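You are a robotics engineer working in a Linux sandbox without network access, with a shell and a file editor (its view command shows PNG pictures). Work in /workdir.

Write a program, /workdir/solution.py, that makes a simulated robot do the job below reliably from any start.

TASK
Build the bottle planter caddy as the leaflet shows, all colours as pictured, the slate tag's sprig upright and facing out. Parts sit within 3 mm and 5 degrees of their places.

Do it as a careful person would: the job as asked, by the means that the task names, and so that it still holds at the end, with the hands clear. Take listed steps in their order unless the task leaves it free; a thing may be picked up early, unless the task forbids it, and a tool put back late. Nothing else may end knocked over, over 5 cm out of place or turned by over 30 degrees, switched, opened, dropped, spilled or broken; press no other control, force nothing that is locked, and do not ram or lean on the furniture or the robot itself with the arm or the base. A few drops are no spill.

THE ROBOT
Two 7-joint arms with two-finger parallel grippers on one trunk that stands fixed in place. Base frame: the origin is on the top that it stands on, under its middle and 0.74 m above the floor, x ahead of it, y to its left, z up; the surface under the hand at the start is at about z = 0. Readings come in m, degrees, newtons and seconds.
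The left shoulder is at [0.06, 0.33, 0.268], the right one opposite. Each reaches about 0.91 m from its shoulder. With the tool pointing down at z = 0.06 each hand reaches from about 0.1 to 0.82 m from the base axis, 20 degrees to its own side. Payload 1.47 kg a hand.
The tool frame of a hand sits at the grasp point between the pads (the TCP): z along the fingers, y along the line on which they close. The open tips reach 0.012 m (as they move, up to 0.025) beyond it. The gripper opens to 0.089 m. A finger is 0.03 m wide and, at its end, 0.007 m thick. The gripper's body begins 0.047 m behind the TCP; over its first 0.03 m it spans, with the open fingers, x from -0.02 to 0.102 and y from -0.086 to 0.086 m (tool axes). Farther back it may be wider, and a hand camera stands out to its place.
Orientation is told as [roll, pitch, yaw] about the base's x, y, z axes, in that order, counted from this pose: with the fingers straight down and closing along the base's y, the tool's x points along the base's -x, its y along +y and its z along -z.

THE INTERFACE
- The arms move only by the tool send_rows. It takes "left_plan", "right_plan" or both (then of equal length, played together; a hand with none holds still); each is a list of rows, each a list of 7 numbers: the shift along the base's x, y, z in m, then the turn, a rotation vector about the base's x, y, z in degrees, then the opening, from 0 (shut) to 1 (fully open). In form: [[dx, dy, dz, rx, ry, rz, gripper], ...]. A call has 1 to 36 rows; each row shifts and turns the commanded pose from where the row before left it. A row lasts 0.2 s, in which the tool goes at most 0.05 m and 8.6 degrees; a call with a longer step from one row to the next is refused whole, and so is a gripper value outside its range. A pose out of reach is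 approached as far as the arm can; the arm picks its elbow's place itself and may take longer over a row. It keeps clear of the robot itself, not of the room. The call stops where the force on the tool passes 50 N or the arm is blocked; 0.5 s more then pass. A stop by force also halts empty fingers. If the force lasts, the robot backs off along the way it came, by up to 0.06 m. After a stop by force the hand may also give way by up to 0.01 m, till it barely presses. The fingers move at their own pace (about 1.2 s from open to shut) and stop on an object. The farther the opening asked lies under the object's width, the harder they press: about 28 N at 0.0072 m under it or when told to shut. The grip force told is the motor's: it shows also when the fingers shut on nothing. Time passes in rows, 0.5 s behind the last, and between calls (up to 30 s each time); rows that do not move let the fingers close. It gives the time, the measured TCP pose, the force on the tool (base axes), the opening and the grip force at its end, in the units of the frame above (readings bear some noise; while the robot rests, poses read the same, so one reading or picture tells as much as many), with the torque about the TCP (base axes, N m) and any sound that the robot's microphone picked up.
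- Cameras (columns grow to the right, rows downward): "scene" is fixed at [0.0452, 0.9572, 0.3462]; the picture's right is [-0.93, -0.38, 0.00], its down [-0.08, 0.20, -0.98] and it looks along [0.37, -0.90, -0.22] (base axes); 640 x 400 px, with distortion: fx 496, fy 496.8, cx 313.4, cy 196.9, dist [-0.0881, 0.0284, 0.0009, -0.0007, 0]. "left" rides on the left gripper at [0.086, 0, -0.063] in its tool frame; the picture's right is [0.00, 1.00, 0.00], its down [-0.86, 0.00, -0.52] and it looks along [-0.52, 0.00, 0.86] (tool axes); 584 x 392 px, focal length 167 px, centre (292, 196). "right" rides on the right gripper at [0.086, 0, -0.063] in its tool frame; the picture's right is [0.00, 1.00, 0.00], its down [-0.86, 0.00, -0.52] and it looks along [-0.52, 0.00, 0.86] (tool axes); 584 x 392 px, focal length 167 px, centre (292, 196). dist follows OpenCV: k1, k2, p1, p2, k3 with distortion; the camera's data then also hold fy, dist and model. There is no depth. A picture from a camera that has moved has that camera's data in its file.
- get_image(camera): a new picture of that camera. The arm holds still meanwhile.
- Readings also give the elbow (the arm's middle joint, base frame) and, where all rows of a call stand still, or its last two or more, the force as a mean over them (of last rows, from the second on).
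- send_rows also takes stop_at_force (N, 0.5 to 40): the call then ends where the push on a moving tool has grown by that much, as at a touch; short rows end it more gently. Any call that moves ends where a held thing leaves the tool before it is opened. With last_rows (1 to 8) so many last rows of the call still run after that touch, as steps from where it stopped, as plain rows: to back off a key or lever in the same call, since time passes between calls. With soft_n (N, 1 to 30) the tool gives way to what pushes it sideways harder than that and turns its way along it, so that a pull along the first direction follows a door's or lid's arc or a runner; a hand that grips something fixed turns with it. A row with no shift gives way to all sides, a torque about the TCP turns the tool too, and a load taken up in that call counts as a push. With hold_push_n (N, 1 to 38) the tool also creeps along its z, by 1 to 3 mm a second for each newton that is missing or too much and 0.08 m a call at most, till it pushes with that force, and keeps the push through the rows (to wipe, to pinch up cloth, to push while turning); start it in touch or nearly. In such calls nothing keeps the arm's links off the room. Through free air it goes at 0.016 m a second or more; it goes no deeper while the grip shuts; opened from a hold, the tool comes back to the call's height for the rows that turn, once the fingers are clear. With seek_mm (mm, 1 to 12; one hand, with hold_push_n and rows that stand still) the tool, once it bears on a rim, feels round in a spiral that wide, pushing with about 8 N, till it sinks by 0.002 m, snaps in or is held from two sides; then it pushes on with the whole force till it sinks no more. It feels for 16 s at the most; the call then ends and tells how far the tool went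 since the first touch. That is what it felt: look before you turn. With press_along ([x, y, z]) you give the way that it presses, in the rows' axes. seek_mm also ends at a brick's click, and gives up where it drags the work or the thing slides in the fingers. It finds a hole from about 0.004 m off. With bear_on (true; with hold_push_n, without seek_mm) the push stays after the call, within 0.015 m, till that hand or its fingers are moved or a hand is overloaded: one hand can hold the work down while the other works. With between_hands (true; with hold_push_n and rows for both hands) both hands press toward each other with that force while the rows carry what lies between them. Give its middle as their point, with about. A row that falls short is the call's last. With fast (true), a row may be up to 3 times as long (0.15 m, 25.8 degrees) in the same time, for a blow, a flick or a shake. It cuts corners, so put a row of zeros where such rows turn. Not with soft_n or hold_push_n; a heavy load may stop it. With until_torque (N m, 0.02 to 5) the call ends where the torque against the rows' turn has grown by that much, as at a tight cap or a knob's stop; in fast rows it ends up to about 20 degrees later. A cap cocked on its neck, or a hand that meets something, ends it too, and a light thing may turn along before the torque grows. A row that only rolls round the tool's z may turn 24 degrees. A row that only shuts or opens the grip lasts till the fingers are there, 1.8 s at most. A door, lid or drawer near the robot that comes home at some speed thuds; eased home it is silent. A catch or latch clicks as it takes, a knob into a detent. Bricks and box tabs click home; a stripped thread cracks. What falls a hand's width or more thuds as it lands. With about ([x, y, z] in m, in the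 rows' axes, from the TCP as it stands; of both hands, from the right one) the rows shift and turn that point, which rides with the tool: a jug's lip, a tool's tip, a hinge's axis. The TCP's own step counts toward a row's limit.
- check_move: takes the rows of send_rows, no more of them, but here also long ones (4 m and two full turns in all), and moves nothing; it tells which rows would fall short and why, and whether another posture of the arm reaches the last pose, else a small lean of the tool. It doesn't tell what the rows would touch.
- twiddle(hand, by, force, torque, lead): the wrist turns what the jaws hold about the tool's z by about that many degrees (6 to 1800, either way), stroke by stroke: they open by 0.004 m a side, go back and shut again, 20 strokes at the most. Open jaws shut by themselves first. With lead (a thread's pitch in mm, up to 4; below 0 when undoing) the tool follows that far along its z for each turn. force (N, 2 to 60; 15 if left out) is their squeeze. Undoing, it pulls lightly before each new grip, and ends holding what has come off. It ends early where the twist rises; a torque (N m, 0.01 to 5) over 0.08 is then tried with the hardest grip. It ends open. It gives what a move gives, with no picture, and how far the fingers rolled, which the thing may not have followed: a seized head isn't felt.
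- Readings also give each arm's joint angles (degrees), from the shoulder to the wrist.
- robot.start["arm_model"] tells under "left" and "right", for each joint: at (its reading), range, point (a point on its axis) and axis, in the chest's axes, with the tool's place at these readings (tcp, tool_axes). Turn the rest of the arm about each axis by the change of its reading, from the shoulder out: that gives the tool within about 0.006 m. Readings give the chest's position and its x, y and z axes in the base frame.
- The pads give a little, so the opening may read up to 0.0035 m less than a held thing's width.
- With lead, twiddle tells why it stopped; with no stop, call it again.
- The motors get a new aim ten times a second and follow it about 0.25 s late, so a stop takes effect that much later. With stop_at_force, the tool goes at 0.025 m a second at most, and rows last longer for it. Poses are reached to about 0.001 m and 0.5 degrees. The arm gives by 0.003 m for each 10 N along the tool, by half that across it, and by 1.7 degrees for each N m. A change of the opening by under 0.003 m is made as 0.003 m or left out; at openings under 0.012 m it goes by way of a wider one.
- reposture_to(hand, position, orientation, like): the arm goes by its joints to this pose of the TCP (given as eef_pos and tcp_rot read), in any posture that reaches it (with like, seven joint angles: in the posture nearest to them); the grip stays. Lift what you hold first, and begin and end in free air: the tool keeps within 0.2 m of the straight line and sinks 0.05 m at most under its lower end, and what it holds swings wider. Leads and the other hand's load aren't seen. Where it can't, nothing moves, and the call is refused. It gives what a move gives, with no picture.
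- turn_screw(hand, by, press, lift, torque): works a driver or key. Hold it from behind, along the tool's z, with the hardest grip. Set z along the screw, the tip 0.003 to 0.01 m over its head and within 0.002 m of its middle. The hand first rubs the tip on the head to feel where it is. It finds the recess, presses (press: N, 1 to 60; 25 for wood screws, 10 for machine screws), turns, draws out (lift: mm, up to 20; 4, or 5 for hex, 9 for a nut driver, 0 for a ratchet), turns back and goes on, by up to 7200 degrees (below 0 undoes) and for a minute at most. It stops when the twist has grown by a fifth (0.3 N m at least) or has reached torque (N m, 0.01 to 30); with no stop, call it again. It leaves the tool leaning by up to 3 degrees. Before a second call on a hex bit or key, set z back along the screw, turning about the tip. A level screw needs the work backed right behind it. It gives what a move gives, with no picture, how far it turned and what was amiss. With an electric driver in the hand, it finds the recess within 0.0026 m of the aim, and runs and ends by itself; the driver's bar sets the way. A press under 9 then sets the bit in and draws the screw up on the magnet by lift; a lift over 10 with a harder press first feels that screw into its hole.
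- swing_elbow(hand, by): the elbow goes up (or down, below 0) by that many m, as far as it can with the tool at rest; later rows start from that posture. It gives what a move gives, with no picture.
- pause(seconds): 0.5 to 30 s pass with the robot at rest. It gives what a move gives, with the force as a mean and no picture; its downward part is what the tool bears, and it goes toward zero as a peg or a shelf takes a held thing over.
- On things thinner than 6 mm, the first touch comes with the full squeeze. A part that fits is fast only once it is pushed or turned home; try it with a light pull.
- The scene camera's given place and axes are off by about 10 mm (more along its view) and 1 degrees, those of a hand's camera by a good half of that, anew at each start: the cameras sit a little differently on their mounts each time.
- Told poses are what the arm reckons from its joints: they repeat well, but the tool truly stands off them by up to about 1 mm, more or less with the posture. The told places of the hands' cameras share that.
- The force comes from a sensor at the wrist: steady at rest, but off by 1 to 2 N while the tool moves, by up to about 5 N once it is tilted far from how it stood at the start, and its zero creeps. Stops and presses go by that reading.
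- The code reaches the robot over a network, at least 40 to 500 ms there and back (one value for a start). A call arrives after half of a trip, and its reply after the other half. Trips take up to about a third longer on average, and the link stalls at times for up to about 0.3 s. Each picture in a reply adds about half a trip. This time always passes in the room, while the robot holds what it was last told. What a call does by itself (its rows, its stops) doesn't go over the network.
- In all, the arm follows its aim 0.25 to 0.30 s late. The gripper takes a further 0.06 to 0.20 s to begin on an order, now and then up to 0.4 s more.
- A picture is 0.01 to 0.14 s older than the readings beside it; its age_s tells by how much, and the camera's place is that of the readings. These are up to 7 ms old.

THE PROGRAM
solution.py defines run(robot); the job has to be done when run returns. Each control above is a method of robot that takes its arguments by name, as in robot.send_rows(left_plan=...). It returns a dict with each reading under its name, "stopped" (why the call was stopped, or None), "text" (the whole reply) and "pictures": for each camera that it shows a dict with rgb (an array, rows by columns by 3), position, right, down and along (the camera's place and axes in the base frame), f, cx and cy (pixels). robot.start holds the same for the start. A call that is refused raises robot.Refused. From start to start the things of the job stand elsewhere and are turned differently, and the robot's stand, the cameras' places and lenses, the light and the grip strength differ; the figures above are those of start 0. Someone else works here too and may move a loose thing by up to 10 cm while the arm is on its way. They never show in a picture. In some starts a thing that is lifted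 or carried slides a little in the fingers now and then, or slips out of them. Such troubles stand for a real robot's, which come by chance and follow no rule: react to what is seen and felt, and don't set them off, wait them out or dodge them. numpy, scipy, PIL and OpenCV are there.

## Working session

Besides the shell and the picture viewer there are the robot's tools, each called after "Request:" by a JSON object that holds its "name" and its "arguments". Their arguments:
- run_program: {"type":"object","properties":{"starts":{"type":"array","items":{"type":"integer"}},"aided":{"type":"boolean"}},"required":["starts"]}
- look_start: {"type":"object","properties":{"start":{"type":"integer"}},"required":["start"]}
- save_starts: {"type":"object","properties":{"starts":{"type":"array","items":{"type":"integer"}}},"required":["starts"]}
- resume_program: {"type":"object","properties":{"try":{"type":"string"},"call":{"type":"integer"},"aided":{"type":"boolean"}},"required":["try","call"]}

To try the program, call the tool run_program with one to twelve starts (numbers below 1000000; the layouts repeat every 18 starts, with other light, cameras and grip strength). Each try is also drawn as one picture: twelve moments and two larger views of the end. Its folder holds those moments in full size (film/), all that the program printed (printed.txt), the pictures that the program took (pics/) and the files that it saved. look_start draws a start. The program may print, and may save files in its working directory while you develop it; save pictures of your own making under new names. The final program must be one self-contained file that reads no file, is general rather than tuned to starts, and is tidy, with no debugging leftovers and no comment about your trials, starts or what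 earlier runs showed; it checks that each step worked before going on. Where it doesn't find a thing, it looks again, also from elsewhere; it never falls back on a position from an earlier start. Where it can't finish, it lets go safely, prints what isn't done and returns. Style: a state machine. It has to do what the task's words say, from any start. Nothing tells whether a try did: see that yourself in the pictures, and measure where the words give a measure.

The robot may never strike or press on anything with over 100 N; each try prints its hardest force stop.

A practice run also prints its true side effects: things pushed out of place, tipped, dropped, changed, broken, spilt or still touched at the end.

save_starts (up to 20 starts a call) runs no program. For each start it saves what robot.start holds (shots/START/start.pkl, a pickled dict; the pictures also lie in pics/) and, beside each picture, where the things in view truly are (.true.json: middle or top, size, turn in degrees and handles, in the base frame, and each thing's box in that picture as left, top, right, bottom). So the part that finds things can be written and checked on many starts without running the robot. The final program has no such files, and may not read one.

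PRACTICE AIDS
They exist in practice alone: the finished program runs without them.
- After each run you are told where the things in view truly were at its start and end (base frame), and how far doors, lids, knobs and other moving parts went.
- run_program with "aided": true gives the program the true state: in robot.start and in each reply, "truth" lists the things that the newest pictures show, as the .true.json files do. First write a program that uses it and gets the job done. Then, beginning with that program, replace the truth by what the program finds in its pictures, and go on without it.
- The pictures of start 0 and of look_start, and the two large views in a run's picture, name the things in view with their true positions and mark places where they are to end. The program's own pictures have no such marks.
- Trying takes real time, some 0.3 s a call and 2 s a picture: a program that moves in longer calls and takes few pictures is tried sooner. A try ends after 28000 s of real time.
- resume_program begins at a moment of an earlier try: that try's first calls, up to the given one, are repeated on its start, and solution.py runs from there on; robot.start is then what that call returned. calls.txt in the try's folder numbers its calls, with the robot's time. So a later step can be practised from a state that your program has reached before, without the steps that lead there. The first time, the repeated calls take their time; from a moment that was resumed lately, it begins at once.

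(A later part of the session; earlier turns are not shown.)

```bash
cd /workdir/dev; cat p4_scene.py p5_arm.py p6_plan.py
```

```text
# ------------------------------------------------------------------------------ the scene

BENCH = (-0.03, -0.55), (0.72, 1.0)
ARM_FOOT_RADIUS = 66 * MM
TALLEST_LOOSE = 85 * MM


class Scene:
    """Everything that the hands must keep clear of: the parts, the robot's trunk and feet, and a map of the rest."""

    def __init__(self, parts, feet):
        self.parts, self.feet = parts, feet
        self.area = Area((-0.15, -0.75), (0.8, 1.1), 6 * MM)
        self.gaps = np.ones((1, 1, 1), np.float32)
        self.wall = np.inf
        self.trunk = Part('trunk', TRUNK, None)
        self.trunk.pose = np.eye(4)

    def known(self, *besides):
        return [part for part in (*self.parts, self.trunk) if part.pose is not None and part not in besides]

    def ceiling(self):
        """The height of the tallest thing that may stand where it is not expected."""
        adrift = [part.top() for part in self.known() if part.seated and self.parts[0].pose is None]
        fallen = [min(2 * part.shape.size + BASE_TOP, 0.25) for part in self.parts[1:] if part.pose is None and part.last_seen is not None]
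        return max([TALLEST_LOOSE, *adrift, *fallen])

    def map_the_rest(self, views):
        self.wall = back_edge(views) - 5 * MM
        heights = height_map(views, self.area, self.known())
        for x, y in self.feet:
            heights[np.hypot(self.area.x - x, self.area.y - y) < 0.11] = 0
        heights = np.maximum(heights, ndimage.maximum_filter(heights * (heights > 0.15), 5))
        empty = np.arange(0.5, 75) * self.area.cell > heights[..., None]
        outside, inside = (ndimage.distance_transform_edt(cells) for cells in (empty, ~empty))
        self.gaps = np.float32(outside - np.maximum(inside - 1.5, 0)) * self.area.cell

    def gap(self, points, *besides):
        """How far each point is from the nearest obstacle, up to 5 cm.

        The map blurs things, so only their cores count as solid.  The table and the arms' feet are
        known exactly, so a gap to them counts fivefold.
        """
        flat = points.reshape(-1, 3)
        gap = ndimage.map_coordinates(self.gaps, (flat - (*self.area.low, 0)).T / self.area.cell, order=1, mode='nearest')
        gap = np.minimum(np.minimum(gap, 0.05), np.minimum(5 * flat[:, 2], self.wall - flat[:, 0]))
        for x, y in self.feet:
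            gap = np.minimum(gap, 5 * np.maximum(np.hypot(flat[:, 0] - x, flat[:, 1] - y) - ARM_FOOT_RADIUS, flat[:, 2] - 0.2))
        for part in self.known(*besides):
            corners = apply(part.pose, part.shape.corners)
            near = np.arange(len(flat))
            for axis in (2, 1, 0):
                values = flat[near, axis]
                near = near[(values > corners[:, axis].min() - 0.05) & (values < corners[:, axis].max() + 0.05)]
            gap[near] = np.minimum(gap[near], part.shape.distance(apply(inverse(part.pose), flat[near])) - MM)
        return gap.reshape(points.shape[:-1])


# -------------------------------------------------------------------------------- the arm

class Trouble(Exception):
    """A step did not go as planned."""


def resample(poses, length, degrees):
    """Evenly spaced poses along a path, without its first pose."""
    poses = np.array(poses)
    rotations = Rotation.from_matrix(poses[:, :3, :3])
    efforts = np.maximum(np.linalg.norm(np.diff(poses[:, :3, 3], axis=0), axis=1) / length,
                         np.degrees((rotations[1:] * rotations[:-1].inv()).magnitude()) / degrees)
    marks = np.r_[0, np.cumsum(efforts + 1e-9)]
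    wanted = np.linspace(0, marks[-1], int(np.ceil(marks[-1])) + 1)[1:]
    return stack(Slerp(marks, rotations)(wanted), np.array([np.interp(wanted, marks, axis) for axis in poses[:, :3, 3].T]).T)


class Arm:
    """One arm.  Its stations are polar: radius and azimuth about its foot, height, the tool's
    spin against the azimuth (0 to 360 spans the wrist's range) and two angles of lean."""

    SHORTEST, LONGEST = 0.097, 0.635
    UPPER_ARM, FOREARM, CRANK = 0.298, 0.351, 12.75
    PUSH, GIVE = 5, 0.65 * MM  # newtons, and how far a held part yields to each

    def __init__(self, robot, name):
        self.robot, self.name, self.side = robot, name, 1 if name == 'left' else -1
        self.shoulder = np.add(robot.start['arm_model'][name]['point'][0], robot.start['chest position'])
        self.camera = Camera()
        self.opening = FULL_OPENING
        self.refused = []
        self.read(robot.start)

    def read(self, reply):
        self.pose = shift(*reply[f'{self.name}_eef_pos']) @ turn('xyz', reply[f'{self.name}_tcp_rot']) @ TOOL_DOWN
        self.width = reply[f'{self.name}_grip_width']
        self.force = np.array(reply[f'{self.name}_ft_force'])
        self.joints = np.array(reply[f'{self.name}_joint angles'])

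    # Geometry

    def stations(self, poses, spin_near=180):
        offset = poses[:, :2, 3] - self.shoulder[:2]
        azimuth = np.degrees(np.arctan2(offset[:, 1], offset[:, 0]))
        local = Rotation.from_rotvec(np.outer(-azimuth, UP), degrees=True).as_matrix() @ (poses @ TOOL_DOWN)[:, :3, :3]
        lean = unit(np.cross(UP, local[:, :, 2])) * angle_between(UP, local[:, :, 2])[:, None]
        spun = Rotation.from_rotvec(-lean, degrees=True).as_matrix() @ local
        spin = (np.degrees(np.arctan2(spun[:, 1, 0], spun[:, 0, 0])) - spin_near + 180) % 360 + spin_near - 180
        return np.c_[np.linalg.norm(offset, axis=1), azimuth, poses[:, 2, 3], spin, lean[:, :2]]

    def poses(self, stations):
        radius, azimuth, height, spin, *lean = np.array(stations, float).T
        swing, tilt, roll = (Rotation.from_rotvec(vectors, degrees=True) for vectors in
                             (np.outer(azimuth, UP), np.c_[lean[0], lean[1], 0 * spin], np.outer(spin, UP)))
        return stack(swing * tilt * roll, swing.apply(np.c_[radius, 0 * radius, height]) + (*self.shoulder[:2], 0)) @ TOOL_DOWN

    @property
    def station(self):
        return self.stations(self.pose[None], 180 + self.side * self.joints[6])[0]

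    def wrists(self, poses):
        """Where the wrist's middle lies for these tool poses, with the elbow upright."""
        along = poses[:, :3, 2]
        flange = poses[:, :3, 3] - 0.247 * along
        inward = unit((self.shoulder - poses[:, :3, 3]) * (1, 1, 0))
        return flange + 0.076 * unit(inward - along * np.sum(inward * along, 1, keepdims=True))

    def bends(self, poses):
        """How far the tool points down from the axis of the forearm.  Near zero the wrist flips over."""
        offset = self.wrists(poses) - self.shoulder
        stretch, along = np.linalg.norm(offset, axis=1), poses[:, :3, 2]
        cosine = (stretch ** 2 + self.FOREARM ** 2 - self.UPPER_ARM ** 2) / (2 * stretch * self.FOREARM)
        forearm = np.arccos(np.minimum(cosine, 1)) - np.arcsin(offset[:, 2] / stretch)
        return np.degrees(np.arctan2(-along[:, 2], np.sum(along * unit(offset * (1, 1, 0)), 1)) - forearm) - self.CRANK

    def within_reach(self, poses):
        """The poses, drawn in toward the shoulder where the arm is too short for them."""
        offset = self.wrists(poses) - self.shoulder
        excess = np.hypot(offset[:, 0], offset[:, 1]) - np.sqrt(np.maximum(self.LONGEST ** 2 - offset[:, 2] ** 2, 0))
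        drawn = poses.copy()
        drawn[:, :3, 3] -= np.maximum(excess, 0)[:, None] * unit(offset * (1, 1, 0))
        return drawn

    def dislike(self, poses):
        """A cost, up to 10 for each failure, for poses like those at which the arm has failed."""
        costs = np.zeros(len(poses))
        for refused in self.refused:
            apart = (np.sum((poses[:, :2, 3] - refused[:2, 3]) ** 2, axis=1) / 0.08 ** 2
                     + np.sum((poses[:, :3, :3] - refused[:3, :3]) ** 2, axis=(1, 2)) / 0.3)
            costs += 2 * np.exp(-apart) + 8 * np.exp(-25 * apart)
        return costs

    def sweep(self, start, end):
        """Closely spaced poses between two stations."""
        span = np.abs(np.subtract(end, start))
        count = int(max(span / (0.015, 2.5, 0.015, 6, 4, 4))) + 2
        return self.within_reach(self.poses(np.linspace(start, end, count)))

    # Motion

    def rows(self, poses):
        steps = [difference(before, after) for before, after in zip([self.pose, *poses], poses)]
        return [[*map(float, np.r_[step[:3], np.degrees(step[3:])]), float(self.opening / FULL_OPENING)] for step in steps]

    def shortfall(self, legs):
        """Asks the robot whether it could follow these legs from where it is.  Returns the pose at which not, if any."""
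        poses = np.concatenate([resample(leg, 0.15, 35) for leg in legs])[:36]
        rows = np.array(self.rows(poses))
        allowed = (np.cumsum(np.linalg.norm(rows[:, :3], axis=1)) < 3.9) & (np.cumsum(np.linalg.norm(rows[:, 3:6], axis=1)) < 700)
        text = self.robot.check_move(**{f'{self.name}_plan': rows[allowed].tolist()})['text']
        short = re.search(r'short: rows? (\d+)', text)
        return short and poses[int(short.group(1)) - 1]

    def can_follow(self, legs):
        """Whether the robot could follow these legs.  Remembers where not."""
        short = self.shortfall(legs)
        self.refused += [] if short is None else [short]
        return short is None

    def send(self, path, step, **options):
        """Follows a path from the present pose.  Returns why the robot stopped, if it did."""
        rows = self.rows(resample([self.pose, *path], step, 7))
        for first in range(0, len(rows), 36):
            reply = self.robot.send_rows(**{f'{self.name}_plan': rows[first:first + 36]}, **options)
            self.read(reply)
            if reply['stopped']:
                return reply['stopped']
        return None

    def move(self, path, step=40 * MM, retreat=False):
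        """Follows a path to its end.  With retreat, an arm that gets stuck goes back the way it came."""
        stopped = self.send(path, step)
        if stopped and 'left the tool' in stopped:
            raise Trouble('it has left the fingers')
        miss = difference(self.pose, path[-1])
        if stopped or np.linalg.norm(miss[:3]) > 6 * MM or np.linalg.norm(miss[3:]) > np.radians(3):
            self.refused.append(path[-1])
            if retreat and not stopped:
                self.send(path[np.linalg.norm(path - self.pose, axis=(1, 2)).argmin()::-1], step)
            raise Trouble(f'the {self.name} hand did not arrive ({stopped or "out of reach"})')

    def follow(self, legs, step=40 * MM):
        for leg in legs:
            self.move(leg, step, retreat=True)
            self.straighten()

    def swing_to(self, station):
        self.follow([self.sweep(self.station, station)])

    def reposture(self, tool, like):
        """Goes by the joints to a pose, in the posture nearest to the given one.  Tells whether the robot agreed."""
        orientation = Rotation.from_matrix((tool @ TOOL_DOWN)[:3, :3]).as_euler('xyz', degrees=True)
        try:
            self.read(self.robot.reposture_to(hand=self.name, position=tool[:3, 3].tolist(),
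                                              orientation=orientation.tolist(), like=[*map(float, like)]))
        except self.robot.Refused:
            return False
        return True

    def straighten(self):
        """Brings the elbow back into the arm's upright plane, in steps so small that the tool hardly stirs."""
        for _ in range(8):
            x, y, _ = self.wrists(self.pose[None])[0] - self.shoulder
            like, before = self.joints.copy(), self.joints[2]
            like[[0, 2]] += np.clip(np.array([-self.side * np.degrees(np.arctan2(y, x)), 0]) - like[[0, 2]], -25, 25)
            if abs(before) < 18 or not self.reposture(self.pose, like) or abs(self.joints[2] - before) < 1:
                break

    def untangle(self):
        """If the arm has got into an odd posture, takes it high over the bench and into a plain one."""
        if abs(self.joints[2]) > 45 or abs(self.joints[4]) > 130 or self.joints[5] < 0:
            self.send([lifted(self.pose, max(0.35 - self.pose[2, 3], MM))], 20 * MM)
            azimuth = self.side * np.clip(self.side * self.station[1], -45, 90)
            self.reposture(self.poses([(0.33, azimuth, 0.42, 180, 0, 0)])[0], (-self.side * azimuth, -20, 0, 100, 0, 100, 0))

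    def settle(self, goal, point=np.eye(4), tolerance=0.35 * MM):
        """Corrects the pose, short of any touch, until a point that rides with the tool is where the goal puts it."""
        for _ in range(4):
            miss = difference(self.pose @ point, goal @ point)
            if np.linalg.norm(miss[:2]) < tolerance and abs(miss[2]) < 1.5 * MM and np.linalg.norm(miss[3:]) < np.radians(0.4):
                break
            overshoot = 0.35 * miss[:3] * (np.linalg.norm(miss[:2]) < 1.2 * MM)
            if self.send([shift(*-overshoot) @ goal], 4 * MM, stop_at_force=5):
                break

    def press(self, unloaded):
        """Pushes straight down and gives way to the sides till the tool has come to rest.

        Then eases off and takes out any strain to the side, which would tilt the load as the fingers open.
        """
        for _ in range(6):
            before = self.pose
            self.read(self.robot.send_rows(**{f'{self.name}_plan': self.rows([self.pose] * 12)},
                                           hold_push_n=self.PUSH, press_along=[0, 0, -1], soft_n=1))
            if np.linalg.norm((self.pose - before)[:3, 3]) < 0.8 * MM:
                break
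        rest = self.pose
        self.send([lifted(rest, 0.7 * self.GIVE * self.PUSH)], 4 * MM)
        self.send([shift(*self.GIVE * np.clip(self.force - unloaded, -2.5, 2.5)[:2], 0) @ rest], 4 * MM)

    def open_to(self, opening):
        self.opening = float(np.clip(opening, 0, FULL_OPENING))
        self.send([self.pose], MM)

    def look(self):
        picture = self.robot.get_image(camera=self.name)['pictures'][self.name]
        return View(self.camera, picture, self.pose, self.width)


# ------------------------------------------------------------------------------- planning

BITE = 10 * MM
RELEASE_PLAY = 9 * MM
TRAVEL_GAP = 22 * MM
AWKWARD = 8


class Grip:
    """A way to hold a part: the tool's pose in the part's frame and the fingers' opening before they shut."""

    def __init__(self, hold, lean, play):
        self.tool = hold.frame @ turn('y', lean) @ TOOL_DOWN @ shift(0, 0, BITE - tip_reach(hold.width))
        self.middle, self.width, self.opening = hold.frame[:3, 3], hold.width, min(hold.width + 2 * play, FULL_OPENING)
        self.cost = hold.cost + 0.5 * (play < 5 * MM)


@functools.lru_cache(maxsize=None)
def grips(kind):
    """The grips at which only the pads touch the part."""
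    every = [Grip(hold, lean, play) for hold in kind.holds for lean in hold.leans for play in (8 * MM, 3.5 * MM)]
    return [grip for grip in every if kind.shape.distance(apply(grip.tool, BODY_SKIN)).min() > 8 * MM
            and (kind is BASE or kind.shape.distance(apply(grip.tool, hand_skin(grip.width))).min() > -2 * MM)]


def pose_costs(scene, arm, tools, opening, *besides):
    """How awkward each tool pose is for the arm; infinite where it is out of reach or not clear."""
    stations, wrists = arm.stations(tools), arm.wrists(tools)
    lean, stretch = np.hypot(*stations[:, 4:].T), np.linalg.norm(wrists - arm.shoulder, axis=1)
    bend = arm.bends(tools) + np.abs(stations[:, 4])
    to_other = np.minimum(*(np.hypot(x - arm.shoulder[0], y + arm.shoulder[1]) for x, y, _ in (tools[:, :3, 3].T, wrists.T)))
    possible = ((lean < 55) & (np.abs(tools[:, 2, 1]) < 0.6) & (np.abs(stations[:, 1]) < 130) & (bend > -20)
                & (stretch > arm.SHORTEST) & (stretch < arm.LONGEST) & (to_other > 0.18))
    points = apply(tools, hand_skin(opening))
    gaps = np.zeros(points.shape[:2])
    gaps[possible] = scene.gap(points[possible], *besides)
    least = np.minimum(gaps.min(1), scene.gap(wrists, *besides) - 0.03)
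    excesses = (lean / 30, (np.abs(stations[:, 3] - 180) - 140) / 35, (stretch - 0.58) / 0.05, (0.2 - stretch) / 0.05,
                (10 - bend) / 10, (0.32 - to_other) / 0.1, (15 * MM - least) / (7 * MM),
                (points[..., 0].max(1) + 0.04 - scene.wall) / (8 * MM))
    costs = np.sum(np.maximum(excesses, 0) ** 2, axis=0) + 10 * np.mean(np.maximum(1 - gaps / 0.03, 0), axis=1)
    costs += np.sum(np.maximum(1 - gaps / (5 * MM), 0), axis=1) + arm.dislike(tools)
    return np.where(possible & (least >= 0), costs, np.inf)


class Transfer:
    """One way to bring a part to its goal: the arm, the grip, and which twins of the part are taken and set down."""

    def __init__(self, cost, arm, grip, taken, placed):
        self.cost, self.arm, self.grip, self.taken, self.placed = cost, arm, grip, taken, placed


def transfers(scene, arms, part, start, goal):
    """The best transfer for each arm and grip, cheapest first."""
    found, twins = [], part.kind.twins
    for arm, grip in itertools.product(arms, grips(part.kind)):
        picks, places = start @ twins @ grip.tool, goal @ twins @ grip.tool
        if max(picks[:, 2, 2].min(), places[:, 2, 2].min()) > -0.57:
            continue
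        pick_costs = pose_costs(scene, arm, picks, grip.opening, part) + 20 * (picks[:, 2, 1] * part.kind.round) ** 2
        if np.isinf(pick_costs).all():
            continue
        pick_spins, place_spins = arm.stations(picks)[:, 3], arm.stations(places)[:, 3]
        costs = ((pick_costs + np.abs(pick_spins - arm.station[3]) / 500)[:, None] + np.abs(pick_spins[:, None] - place_spins) / 500
                 + pose_costs(scene, arm, places, grip.width + RELEASE_PLAY, part))
        taken, placed = np.unravel_index(costs.argmin(), costs.shape)
        if np.isfinite(costs.min()):
            found.append(Transfer(costs.min() + grip.cost + 0.5 * (arm is not arms[0]), arm, grip, twins[taken], twins[placed]))
    return sorted(found, key=lambda transfer: transfer.cost)


def routes(scene, arm, start, goal, skin, *besides):
    """Clear ways between two stations, as legs up, across and down: first such as keep their height, then lower ones.

    Where an end lies close to the trunk or the wall, a smaller gap has to do near that end.
    """
    level = max(start[2], goal[2])
    end_gaps = scene.gap(apply(lifted(arm.poses([start, goal]), 0.3), skin), *besides).min(1) - 3 * MM
    for heights in (np.arange(level, max(level + 0.01, 0.51), 0.02), np.arange(0.13, level - 0.02, 0.02)):
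        for height in heights:
            found = False
            for radius in ((start[0] + goal[0]) / 2, 0.33, 0.45):
                corners = np.array([start, start, (start + goal) / 2, goal, goal])
                corners[1:4, 2], corners[2, 0] = height, radius
                up, first, second, down = (arm.sweep(a, b) for a, b in zip(corners, corners[1:]))
                across = np.concatenate([first, second])
                points, to_ends = apply(across, skin), np.linalg.norm(across[:, None, :2, 3] - across[[0, -1], :2, 3], axis=2)
                gaps = np.clip(np.min(end_gaps + to_ends / 8, axis=1), 3 * MM, TRAVEL_GAP)
                if (points[..., 2].min() > scene.ceiling() + 10 * MM and np.all(scene.gap(points, *besides).min(1) > gaps)
                        and scene.gap(arm.wrists(across), *besides).min() > 0.049
                        and all(scene.gap(apply(leg, skin), *besides).min() > -3 * MM for leg in (up[1:], down[:-1]))):
                    found = True
                    yield [leg for leg in (up, across, down) if np.ptp(leg, axis=0).max() > MM]
            if found:
                break


def vacant_places(scene, part):
    """Poses at which the part could be put down: in its rack, where it lies, or where a round part stood at first."""
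    origins = [other for other in scene.parts[1:] if other.origin is not None]
    places = [other.origin for other in origins if other.kind is part.kind and other.origin[2, 3] > 4 * MM]
    spots = [part.middle()] + [other.origin[:3, 3] for other in origins if other.kind.round and other.origin[2, 3] < 4 * MM]
    for x, y, _ in sorted(spots, key=lambda spot: np.linalg.norm(spot - part.middle())):
        for perch in part.kind.perches:
            upright = perch[2, 2] > 0.99
            for yaw in range(0, 360 // len(part.kind.twins) if upright else 360, 45):
                place = shift(x, y, 0) @ turn('z', yaw) @ perch
                points = apply(place, part.shape.skin)
                if scene.gap(np.maximum(points, (-np.inf, -np.inf, 10 * MM)), part).min() > 15 * MM:
                    places.append(place)
    return [place for place in places if misfit(part, part.pose, place) > 10 * MM
            and not any(overlap(part, place, other) for other in scene.known(part))]


def halfway_place(scene, arms, part, goal):
    """A place at which to put the part down and take it anew; None if it is better brought straight to its goal.

    A succulent can swivel between the pads, so it goes to its seat only from standing on the table.
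    A handle that has fallen on the succulents is put aside, so that they can be checked.
    """
    def cost(start, end):
        if end is goal and (part.kind is PLANT and (start[2, 2] < 0.99 or start[2, 3] > 2 * RACK_FLOOR)
                            or part.kind is HANDLE and 0.1 < start[2, 3] < 0.18):
            return np.inf
        return min([option.cost for option in transfers(scene, arms, part, start, end)] + [np.inf])

    best, least = None, cost(part.pose, goal)
    for tried, place in enumerate(vacant_places(scene, part) if least > AWKWARD * (1 if part.tries else 3) else ()):
        if least < 1.5 * AWKWARD + tried / 4:
            break
        first = cost(part.pose, place) + 4
        if first < least:
            total = first + min(cost(place, goal), 25 + angle_between(UP, place[:3, 2]) / 10)
            best, least = (place, total) if total < least else (best, least)
    return best


def better_place_for_base(scene, arms, parts):
    """A place near by to which to slide the base, if the tag or the handle can hardly be fitted where it lies."""
    base = parts[0]

    def outlook(frame):
        future = copy.copy(scene)
        future.parts = [copy.copy(part) for part in parts]
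        future.parts[0].pose, costs = frame, [0]
        for part in future.parts[1:]:
            if part.kind in (TAG, HANDLE) and part.pose is not None:
                costs.append(min([option.cost for option in transfers(future, arms, part, part.pose, frame @ part.seat)] + [30]))
            part.pose = frame @ part.seat
        return sum(costs)

    present = outlook(base.pose)
    if present < AWKWARD:
        return None
    upper = base.shape.skin[base.shape.skin[:, 2] > BASE_FLOOR]
    options = [(present - 2, None)]
    for (x, y), yaw in itertools.product([(0, 0), *circle(0, 0, 0, 45 * MM, 12)[:, :2]], (0, -14, 14, -27, 27)):
        frame = base.pose @ shift(x, y, 0) @ turn('z', yaw)
        if scene.gap(apply(frame, upper), base).min() > 10 * MM:
            options.append((outlook(frame) + abs(yaw) / 25, frame))
    return min(options, key=lambda option: option[0])[1]
```

```bash
cd /workdir/dev; sed -n 1,280p p7_job.py
```

```text
# -------------------------------------------------------------------------------- the job

SURVEY_HEIGHT, CLEAR_HEIGHT = 0.35, 0.44
SURVEY_ARCS = {'left': ((0.27, -60, 100, 7), (0.52, 90, -50, 11)), 'right': ((0.27, -40, 70, 6), (0.52, 60, -15, 7))}
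FOUR_SIDES = (45, 135, 225, 315)
FOLDED, PARKED = 0.29, 0.47
SLIDES = np.arange(0, 22, 3) * MM
PECKS = np.array([(0, 0), (1, 0), (-1, 0), (0, 1), (0, -1), (1, 1), (-1, -1), (1, -1), (-1, 1),
                  (2, 0), (-2, 0), (0, 2), (0, -2)]) * 1.1 * MM
AUDITS = {PLANT: NECK, TAG: PLANT, BOARD: PLANT, HANDLE: PLANT}  # before a part of one kind, those of the other are checked
MOST_LEAN = {NECK: 3.5, PLANT: 5}
MOST_TRIES = 20


class Job:
    """The state machine.  Each state is a method that returns the next state, or None at the end."""

    def __init__(self, robot):
        self.robot = robot
        self.arms = [Arm(robot, 'left'), Arm(robot, 'right')]
        self.parts = leaflet_parts()
        self.base = self.part = self.parts[0]
        self.scene = Scene(self.parts, [arm.shoulder[:2] for arm in self.arms])
        self.transfer = None
        self.gripped = None     # the pose of the part in the tool frame when it was taken
        self.held = None        # and its pose there now
        self.setbacks = 0       # the troubles since it was taken
        self.audited = None     # the kind of part that was last checked, if there has been no trouble since

    def run(self):
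        state = self.survey
        while state:
            try:
                state = state()
            except (Trouble, self.robot.Refused, ValueError) as trouble:
                print(f'{self.part.name}: {trouble}')
                self.part.tries, self.audited = self.part.tries + 1, None
                state = None if state == self.finish else self.recover if self.part.tries < MOST_TRIES else self.finish
        missing = [part.name for part in self.parts if not part.seated]
        print(f'Not done: {", ".join(missing)}.' if missing else 'The caddy is built.')

    # States

    def survey(self):
        """Looks over the whole bench, calibrates the cameras, and finds the parts and the obstacles.

        The tag stands in the tightest spot, so its surroundings are looked at from all sides.
        """
        for arm in self.arms:
            arm.move([lifted(arm.pose, max(SURVEY_HEIGHT - arm.pose[2, 3], MM))])
        self.park(self.arms[1])
        views = self.look_over_bench()
        for arm in self.arms:
            own = [view for view in views if view.camera is arm.camera]
            balance_colour(arm.camera, own)
            calibrate_on_features(arm.camera, own)
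        locate([self.base], views, Area(*BENCH), self.scene.known())
        if self.base.pose is None:
            self.base.tries += 6
            raise Trouble('not found')
        self.calibrate_on_base(best_views(views, self.base.middle(), 16))
        locate(self.parts[1:], views, Area(*BENCH), self.scene.known())
        for part in self.scene.known(self.scene.trunk):
            if part.kind is TAG:
                part.pose = part.pose @ turn('z', 180 * (part.pose[0, 1] < 0))
                views += self.look_round(self.nearest_arm(part.middle()), part.middle(), 0.33, range(30, 360, 60))
            part.fallen = part.pose[2, 2] < 0.99
            part.origin = None if part.fallen else part.pose
        self.scene.map_the_rest(views)
        return self.lay_base

    def lay_base(self):
        """Looks at the base from near by, and has it moved if it lies where the job can't be done."""
        for arm in self.arms[:]:
            if np.linalg.norm(self.base.middle() - arm.shoulder) < 0.7:
                self.calibrate_on_base(self.look_round(arm, self.base.middle(), 0.14, FOUR_SIDES))
        self.base.waypoint = better_place_for_base(self.scene, self.arms, self.parts)
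        self.base.seated = self.base.waypoint is None
        return self.choose

    def choose(self):
        """Takes the next of the leaflet's steps."""
        part = self.part = next((part for part in self.parts if not part.seated), self.part)
        if part.seated or part.tries >= MOST_TRIES:
            return self.finish
        if self.base.pose is None or part.pose is None:
            return self.search
        return self.plan if part.askew or AUDITS.get(part.kind) in (None, self.audited) else self.audit

    def audit(self):
        """Necks and succulents sit like ball joints.  Any that leans is to be seated anew, before more is built over it."""
        self.audited, centre = AUDITS[self.part.kind], self.base.middle()
        views = self.look_round(self.nearest_arm(centre), centre, 0.2, range(30, 360, 60))
        self.measure_work(views)
        for part in self.parts:
            if part.kind is self.audited and part.reseats < 2:
                taller = [other for other in self.scene.known(part) if other.top() > part.top() - 5 * MM]
                covered = any(np.linalg.norm(other.middle() - part.middle()) < 0.05 for other in taller)
                print('  lean', part.name, covered, round(lean(part, views, taller), 1))
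                if not covered and lean(part, views, taller) > MOST_LEAN[part.kind]:
                    print(f'{part.name}: it leans')
                    part.seated, part.askew, part.reseats = False, True, part.reseats + 1
        return self.choose

    def search(self):
        """Looks for the base or the part round where it was, or else over the whole bench, and then from near by."""
        part = self.base if self.base.pose is None else self.part
        others = [other for other in self.scene.known(*self.load) if not (other.seated and part is self.base)]
        views = []
        if part.last_seen is not None:
            centre = apply(part.last_seen, part.shape.middle[None])[0]
            views = self.look_round(self.nearest_arm(centre), centre, 0.3, range(30, 360, 60), aside=0.05)
            relocate(part, views, Area(centre[:2] - 0.4, centre[:2] + 0.4), others)
            if part.pose is None and part is not self.base and confirmed(part, self.goal(), views):
                part.pose = self.goal()
        if part.pose is None and not self.load:
            views += self.look_over_bench()
            relocate(part, views, Area(*BENCH), others)
        if part.pose is None:
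            self.part.tries += 5
            raise Trouble(f'the {part.name} is not to be found')
        if part is self.base:
            self.move_work(part.last_seen, part.pose)
            return self.carry if self.load else self.lay_base if self.part is self.base else self.choose
        return self.inspect

    def inspect(self):
        """Looks at the part from near by and from all sides, to tell how it lies."""
        part, centre = self.part, self.part.middle()
        views = self.look_round(self.nearest_arm(centre), centre, 0.13, range(30, 360, 60), aside=0.04)
        if np.linalg.norm((self.goal() - part.pose)[:2, 3]) < 0.07 and confirmed(part, self.goal(), views):
            part.pose, part.seated = self.goal(), not (part.askew and part.kind.funnel)
            return self.probe if part.kind is CUP and part.fallen else self.choose
        reach, part.last_seen = part.shape.size + 0.06, part.pose
        relocate(part, views, Area(centre[:2] - reach, centre[:2] + reach), self.scene.known(part))
        if part.pose is None:
            raise Trouble('it is not where it seemed to be')
        if part.kind is CUP and not part.fallen and part.pose[:3, 2] @ part.last_seen[:3, 2] < 0:
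            part.pose = part.pose @ OVERTURNS[CUP]
        if part.kind is TAG:
            part.pose = turn_to_sprig(part.pose, max(views, key=lambda view: abs(unit(view.eye - centre) @ part.pose[:3, 1])))
        return self.choose

    def plan(self):
        """Chooses an arm and a grip with which the robot can fetch the part and set it down."""
        part = self.part
        for attempt in range(24):
            if attempt % 6 == 0 and part is not self.base:
                part.waypoint = None
                part.waypoint = halfway_place(self.scene, self.arms, part, self.goal())
            options = transfers(self.scene, self.arms, part, part.pose, self.goal())
            if not options:
                break
            self.transfer = options[0]
            self.use(self.transfer.arm)
            if self.way_to(self.hover(self.pick_pose())) is not None and all(map(self.arm.can_follow, self.rehearsals())):
                return self.approach
        if part is self.base:
            part.seated = True
            return self.choose
        part.tries += 2
        part.lose()
        raise Trouble('no grip serves to fetch it and set it down')

    def approach(self):
        """Hovers over the part and makes sure that it is still where it was."""
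        part, arm = self.part, self.arm
        part.tries += 1
        arm.opening = FULL_OPENING
        self.travel(self.hover(self.pick_pose()))
        view = arm.look()
        merit, frame = measure(part, part.pose, [view], self.scene.known(part), 2 if part.askew else 4, part.askew)
        print('  seen', part.name, round(merit, 2), round(part.merit, 2), np.round(difference(part.pose, frame)[:3] * 1000, 1))
        if merit < part.least_merit():
            part.lose()
            raise Trouble('it is not where it was')
        expected, part.pose = part.pose, turn_to_sprig(frame, view) if part.kind is TAG else frame
        return self.choose if misfit(part, part.pose, expected) > 8 * MM else self.grip

    def grip(self):
        """Lowers the open fingers round the part, feeling for anything in the way, and shuts them."""
        part, arm, grip = self.part, self.arm, self.transfer.grip
        pick = self.pick_pose()
        lead = shift(*0.03 * unit(UP - pick[2, 1] * pick[:3, 1])) @ pick
        arm.opening = grip.opening
        arm.move([lifted(lead, max(arm.pose[2, 3] - lead[2, 3] - 0.01, 0))], 5 * MM)
        if arm.send([lead, pick], 4 * MM, stop_at_force=5) and arm.pose[2, 3] > pick[2, 3] + 3 * MM:
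            arm.refused.append(pick)
            raise Trouble('the fingers met something on their way down')
        arm.settle(pick, tolerance=0.7 * MM)
        arm.open_to(grip.width - 12 * MM)
        if not self.holding():
            raise Trouble(f'the fingers shut to {arm.width:.3f} m')
        self.setbacks = 0
        held = inverse(arm.pose) @ part.pose @ self.transfer.taken
        if part is self.base:
            self.held = held
            return self.slide_base
        held[1, 3] -= apply(held, grip.middle[None])[0, 1]
        frame = fit(part.shape, arm.pose @ held, [arm.look()], (2, 0.4, 2, 0.3, 1.5, 0.3), 4 * MM, about=arm.pose)[0]
        self.held = self.gripped = inverse(arm.pose) @ frame
        self.rise()
        return self.carry

    def slide_base(self):
        """Slides the base over the bench, held by the wood between two of its pockets."""
        arm, base = self.arm, self.base
        arm.send([base.waypoint @ inverse(self.held)], 2 * MM)
        base.pose, base.seated = arm.pose @ self.held, True
        self.let_go()
        self.calibrate_on_base(self.look_round(arm, base.middle(), 0.14, (90, 180, 270)))
        return self.choose

    def carry(self):
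        """Brings the part over its place, and looks at how it lies in the fingers and where the base is."""
        part, arm = self.part, self.arm
        if self.setbacks and part.waypoint is None:
            self.measure_work(self.look_round(arm, self.base.middle(), 0.25, (90, 180, 270), aside=0.05))
        for _ in range(8):
            costs = self.placing_costs(self.goal())
            if np.isinf(costs.min()):
                break
            self.transfer.placed = part.kind.twins[costs.argmin()]
            over = self.hover(self.place_pose(), part.kind.depth)
            legs = self.way_to(over)
            if legs is not None and arm.can_follow(legs + [[over, self.place_pose()]]):
                self.follow(legs)
                if not self.sight() and part.waypoint is None:
                    aside = self.base.pose[:3, 1] * np.sign((arm.shoulder - over[:3, 3]) @ self.base.pose[:3, 1])
                    self.travel(shift(*0.06 * aside + 0.02 * UP) @ over)
                    self.sight()
                    self.travel(over)
                return self.seat
        raise Trouble('no way to set it down as it is held')

    def seat(self):
        """Lowers the part into its place by touch.  Where it lands on the rim, tries again a little to one side."""
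        part, arm, depth = self.part, self.arm, self.part.kind.depth
        arm.settle(lifted(self.place_pose(), self.height()), self.held, tolerance=1.5 * MM)
        if arm.send([lifted(self.place_pose(), depth + 6 * MM)], 4 * MM, stop_at_force=4):
            self.back_off()
        for along, across in PECKS * (1 + self.setbacks % 3 / 3):
            self.sight()
            closing = arm.pose[:3, 1]
            place = shift(*along * np.cross(closing, UP) + across * closing) @ self.place_pose()
            arm.settle(lifted(place, self.height()), self.held)
            unloaded = arm.force
            arm.send([lifted(place, -3 * MM)], MM, stop_at_force=3)
            self.check_hold()
            if self.height() < depth and part.waypoint is None:
                arm.press(unloaded)
            self.check_hold()
            self.measure_load(arm.look())
            print('  seated?', round(misfit(part, part.pose, self.goal()) * 1000, 1), round(self.height() * 1000, 1))
            if misfit(part, part.pose, self.goal()) < depth / 2:
                return self.release
            self.back_off()
        if part.waypoint is not None:
            arm.refused.append(self.place_pose())
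        raise Trouble('it does not go in')

    def release(self):
        """Lets go and draws back."""
        part, next_state = self.part, self.verify if self.part.waypoint is None else self.inspect
        part.pose, part.waypoint, part.askew = self.goal() @ self.transfer.placed, None, False
        self.let_go()
        return next_state

    def verify(self):
        """Checks that the part sits in its place."""
        part = self.part
        part.seated = confirmed(part, part.pose, [self.arm.look()])
        return self.inspect if not part.seated else self.probe if part.kind is CUP and part.fallen else self.choose

    def probe(self):
        """Feels with shut fingers whether a cup stands in its pocket with its mouth up.  Glass hardly shows that."""
        part, arm, self.transfer = self.part, self.arm, None
        tools = shift(*part.middle()[:2], part.top() + tip_reach(0) - BITE) @ ANY_TURN @ TOOL_DOWN
        tool = tools[np.argmin(pose_costs(self.scene, arm, tools, 0, part) + np.abs(arm.stations(tools)[:, 3] - arm.station[3]) / 500)]
        self.travel(self.hover(tool))
```

```bash
cd /workdir/dev; sed -n 280,560p p7_job.py
```

```text
        self.travel(self.hover(tool))
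        arm.open_to(0)
        arm.send([tool], 2 * MM, stop_at_force=4)
        if arm.pose[2, 3] > tool[2, 3] + BITE / 2:
            part.pose, part.seated = part.pose @ OVERTURNS[CUP], False
        part.fallen = False
        self.let_go()
        return self.choose

    def recover(self):
        """Draws the hand back after any trouble.  With the part still in hand it tries again, then puts it aside."""
        if self.load and self.part is not self.base and self.holding() and self.setbacks < 7:
            self.setbacks += 1
            self.rise()
            if self.setbacks > 2 or self.part.waypoint is not None:
                self.part.waypoint = min(vacant_places(self.scene, self.part), default=None,
                                         key=lambda place: self.placing_costs(place).min() + 4 * (1 - place[2, 2]))
            return self.search if self.base.pose is None else self.carry
        if self.load:
            self.put_down()
        self.let_go()
        self.arm.untangle()
        return self.choose if self.base.merit else self.survey

    def finish(self):
        """Leaves the hands empty and clear of the work."""
        if self.load:
            self.put_down()
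            self.let_go()
        self.arm.send(self.arm.within_reach(lifted(self.arm.pose, max(CLEAR_HEIGHT - self.arm.pose[2, 3], MM))[None]), 40 * MM)

    # Helpers

    @property
    def arm(self):
        """The arm at work.  The other one is parked."""
        return self.arms[0]

    @property
    def load(self):
        return () if self.held is None else (self.part,)

    def use(self, arm):
        if arm is not self.arm:
            self.park(self.arm)
            self.arms.reverse()
            arm.swing_to((FOLDED, *arm.station[1:]))

    def nearest_arm(self, point):
        return self.arm if self.load else min(self.arms, key=lambda arm: np.linalg.norm(point - arm.shoulder) + 0.1 * (arm is not self.arm))

    def park(self, arm):
        """Swings the folded arm to its own side, then stretches it so that its elbow leaves the middle free."""
        station = np.array([FOLDED, 85 * arm.side, 0.38, 180, 0, 0])
        legs = self.route(arm, station, hand_skin(arm.opening))
        if legs is not None:
            arm.follow(legs)
            arm.swing_to((PARKED, *station[1:]))

    def skin(self):
        """Points on the hand and its load, in the tool frame, with some room for the load to slide down."""
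        if self.held is None:
            return hand_skin(FULL_OPENING)
        load = apply(self.held, self.part.shape.skin)
        return np.vstack([hand_skin(self.transfer.grip.opening), load, load + (0, 0, 12 * MM)])

    def route(self, arm, station, skin):
        """The first clear way to a station that the robot says it can follow, or else the first clear one."""
        first = None
        for legs in routes(self.scene, arm, arm.station, station, skin, *self.load):
            if not legs or arm.shortfall(legs) is None:
                return legs
            first = first or legs
        return first

    def way_to(self, tool):
        """The legs of a clear way to a pose.  If there is none, the pose is remembered as one to avoid."""
        legs = self.route(self.arm, self.arm.stations(tool[None])[0], self.skin())
        self.arm.refused += [tool] if legs is None else []
        return legs

    def follow(self, legs):
        self.arm.follow(legs, 40 * MM if self.held is None else 30 * MM)
        self.check_hold()

    def travel(self, tool):
        legs = self.way_to(tool)
        if legs is None:
            raise Trouble('no clear way')
        self.follow(legs)

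    def hover(self, tool, least=0.0):
        """The pose over this one at which the hand and its load are above all that stands near."""
        points = apply(tool, self.skin())
        start = max(least + 15 * MM, self.scene.ceiling() + 15 * MM - points[:, 2].min())
        for height in start + np.arange(0, 0.25, 5 * MM):
            if self.scene.gap(points + height * UP, *self.load).min() > 12 * MM and (
                    self.held is not None or points[:, 2].min() + height > self.part.top() + 25 * MM):
                break
        return self.arm.within_reach(lifted(tool, height)[None])[0]

    def rise(self):
        """Lifts the load clear of its place.  One that leans in a slot is first drawn out along its own axis."""
        axis = (self.arm.pose @ self.held)[:3, 2]
        drawn = shift(*BASE_TOP * (axis - axis[2] * UP) * (axis[2] > 0.8)) @ self.arm.pose
        over = self.hover(drawn, self.part.kind.depth)
        self.arm.move([lifted(drawn, BASE_TOP * max(axis[2], 0.8)), over], 10 * MM)
        self.check_hold()

    def back_off(self):
        """Lifts the load off what it has met.  A touch higher than the rim suggests that it has slid down between the fingers."""
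        arm, depth = self.arm, self.part.kind.depth
        if self.height() > depth + 3 * MM and not self.part.kind.funnel:
            self.held = inverse(arm.pose) @ lifted(arm.pose @ self.held, depth - self.height())
        arm.move([lifted(arm.pose, depth + 6 * MM)], 3 * MM)

    def put_down(self):
        """Lowers whatever the hand still holds till it touches, and gives the part up as lost."""
        if self.holding():
            self.arm.send([lifted(self.arm.pose, -self.arm.pose[2, 3])], 4 * MM, stop_at_force=4)
        self.part.pose, self.part.askew = self.arm.pose @ self.held, self.part is not self.base
        self.part.lose()

    def let_go(self):
        """Opens the fingers a little and lifts them above the part."""
        arm = self.arm
        if self.transfer and arm.opening < self.transfer.grip.width:
            arm.open_to(self.transfer.grip.width + RELEASE_PLAY)
        self.held = None
        points = apply(arm.pose, hand_skin(arm.opening))
        top = max(TALLEST_LOOSE, self.part.top() if self.part.pose is not None else 0)
        arm.send(arm.within_reach(lifted(arm.pose, max(top + 0.03 - points[:, 2].min(), 0.01))[None]), 10 * MM)
        arm.opening = FULL_OPENING

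    def holding(self):
        return max(self.transfer.grip.width - 6 * MM, 0.7 * MM) < self.arm.width < self.transfer.grip.width + 4 * MM

    def check_hold(self):
        if self.held is not None:
            self.part.pose = self.arm.pose @ self.held
            if not self.holding():
                raise Trouble('it has left the fingers')

    def goal(self):
        """Where the present part is to go."""
        if self.part.waypoint is not None:
            return self.part.waypoint
        if self.part.kind is HANDLE:
            left, right = (apply(part.pose, BOARD_SHOULDER * UP[None])[0] for part in self.parts if part.kind is BOARD)
            return shift(*(left + right) / 2) @ turn('z', np.degrees(np.arctan2(*(right - left)[1::-1])))
        return self.base.pose @ self.part.seat

    def pick_pose(self):
        return self.part.pose @ self.transfer.taken @ self.transfer.grip.tool

    def place_pose(self):
        return self.goal() @ self.transfer.placed @ inverse(self.held)

    def placing_costs(self, goal):
        """How awkward it is to set the load down at a goal, for each of its twins."""
        tools = goal @ self.part.kind.twins @ inverse(self.held)
        return (pose_costs(self.scene, self.arm, tools, self.transfer.grip.width + RELEASE_PLAY, self.part)
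                + np.abs(self.arm.stations(tools)[:, 3] - self.arm.station[3]) / 500)

    def height(self):
        """How far the load is above its place."""
        return self.arm.pose[2, 3] - self.place_pose()[2, 3]

    def rehearsals(self):
        """Rough ways from where the hand is to where it will take the part, and to where it will leave it."""
        for tool in (self.pick_pose(), self.goal() @ self.transfer.placed @ self.transfer.grip.tool):
            end = self.arm.stations(tool[None])[0]
            end[2] = max(self.arm.station[2], end[2] + 0.09)
            across = self.arm.sweep(self.arm.station, end)
            yield [across, [across[-1], tool]]

    def look_from(self, tools):
        """A list with a picture from the first of these poses that is clear; empty if there is none, or no way to it."""
        points = apply(tools, self.skin())
        clear = ((self.scene.gap(points, *self.load).min(1) > TRAVEL_GAP) & (points[..., 2].min(1) > self.scene.ceiling() + 15 * MM)
                 & (self.arm.dislike(tools) < 9))
        legs = self.way_to(tools[clear][0]) if clear.any() else None
        if legs is None:
            return []
        self.follow(legs)
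        view = self.arm.look()
        view.load = [copy.copy(part) for part in self.load]
        return [view]

    def look_over_bench(self):
        """Pictures from two arcs for each arm.  Those taken so far tell how far ahead there is room."""
        views = []
        for arm in self.arms[:]:
            self.use(arm)
            for radius, first, last, count in SURVEY_ARCS[arm.name]:
                way, farthest = 1 if last > first else -1, back_edge(views) - 0.1 if views else np.inf
                for i, azimuth in enumerate(np.linspace(first, last, count)):
                    spin = 180 - 90 * way + (-30, 0, 30, 0)[i % 4]
                    tools = arm.poses([(radius, azimuth, SURVEY_HEIGHT, spin, -10 * way * (i % 2), 8 - 8 * (i % 3))])
                    tools[:, 0, 3] = np.minimum(tools[:, 0, 3], farthest)
                    views += self.look_from(tools)
        return views

    def look_round(self, arm, point, height, spins, aside=0.0):
        """Pictures from above a point, with the camera on different sides of it and the hand that far aside."""
        self.use(arm)
        radius, azimuth = arm.stations(shift(*point)[None] @ TOOL_DOWN)[0, :2]
        views = []
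        for spin in spins if arm.station[3] < 180 else spins[::-1]:
            stations = [(max(radius, 0.24 + aside), azimuth, z, spin, 0, 0) for z in np.arange(height, 0.46, 0.02)]
            views += self.look_from(arm.within_reach(arm.poses(stations) @ shift(aside, 0, 0)))
        return views or [arm.look()]

    def calibrate_on_base(self, views):
        cameras = [arm.camera for arm in self.arms if any(view.camera is arm.camera for view in views)]
        self.base.pose = fit(BASE.shape, self.base.pose, views, (10, 10, 0.2, 0.05, 0.05, 5),
                             blockers=self.scene.known(self.base), cameras=cameras)[0]

    def move_work(self, before, after):
        """Notes a new pose of the base, and of what stands in it."""
        for part in self.scene.known(self.base):
            if part.seated:
                part.pose = after @ inverse(before) @ part.pose
        self.base.pose, self.base.seated = after, True

    def measure_load(self, view):
        """Measures how far the part has slid down between the fingers.  In a funnel that does not matter."""
        part, tool = self.part, self.arm.pose
        if not part.kind.funnel:
            spread = (1.5, 0.4, 2, 0.3, 4 if part.kind is HANDLE else 1.5, 0.3)
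            starts = [lifted(tool @ self.gripped, -slide) for slide in SLIDES] + [tool @ self.held]
            frames, supports = zip(*[fit(part.shape, start, [view], spread, 3 * MM, about=tool) for start in starts])
            best = np.argmax(np.nan_to_num(supports) - 4 * np.array([np.linalg.norm((frame - starts[-1])[:3, 3]) for frame in frames]))
            print('  held', part.name, np.int32(np.nan_to_num(supports) * 100), best, np.round(difference(self.gripped, inverse(tool) @ frames[best]) * ([1000] * 3 + [57.3] * 3), 1))
            self.held = inverse(tool) @ frames[best]
        part.pose = tool @ self.held

    def measure_work(self, views):
        """Measures the base and the boards in it.  Tells whether the pictures show enough of them."""
        frame, support = fit(BASE.shape, self.base.pose, views, (3, 3, 0.3, 0.05, 0.05, 1), 4 * MM, self.scene.known(self.base, *self.load))
        print('  base', round(support, 2), np.round(difference(self.base.pose, frame) * ([1000] * 3 + [57.3] * 3), 1))
        if np.isnan(support):
            return False
        if support < 0.35:
            self.base.lose()
            raise Trouble('the base has moved')
        self.move_work(self.base.pose, frame)
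        for board in self.parts:
            if board.kind is BOARD and board.seated and self.part.kind is HANDLE:
                frame, support = fit(board.shape, board.pose, views, (0.3, 0.3, 0.3, 0.5, 0.5, 0.5), 3 * MM, about=board.pose)
                print('  board', round(support, 2), np.round((apply(frame, BOARD_SHOULDER * UP[None]) - apply(board.pose, BOARD_SHOULDER * UP[None]))[0] * 1000, 1))
                board.pose = frame if support > 0.4 else board.pose
        return True

    def sight(self):
        """Measures the load and the work in one picture.  Tells whether the work shows in it."""
        view = self.arm.look()
        self.measure_load(view)
        view.load = [copy.copy(part) for part in self.load]
        return self.part.waypoint is None and self.measure_work([view])


def run(robot):
    Job(robot).run()
```

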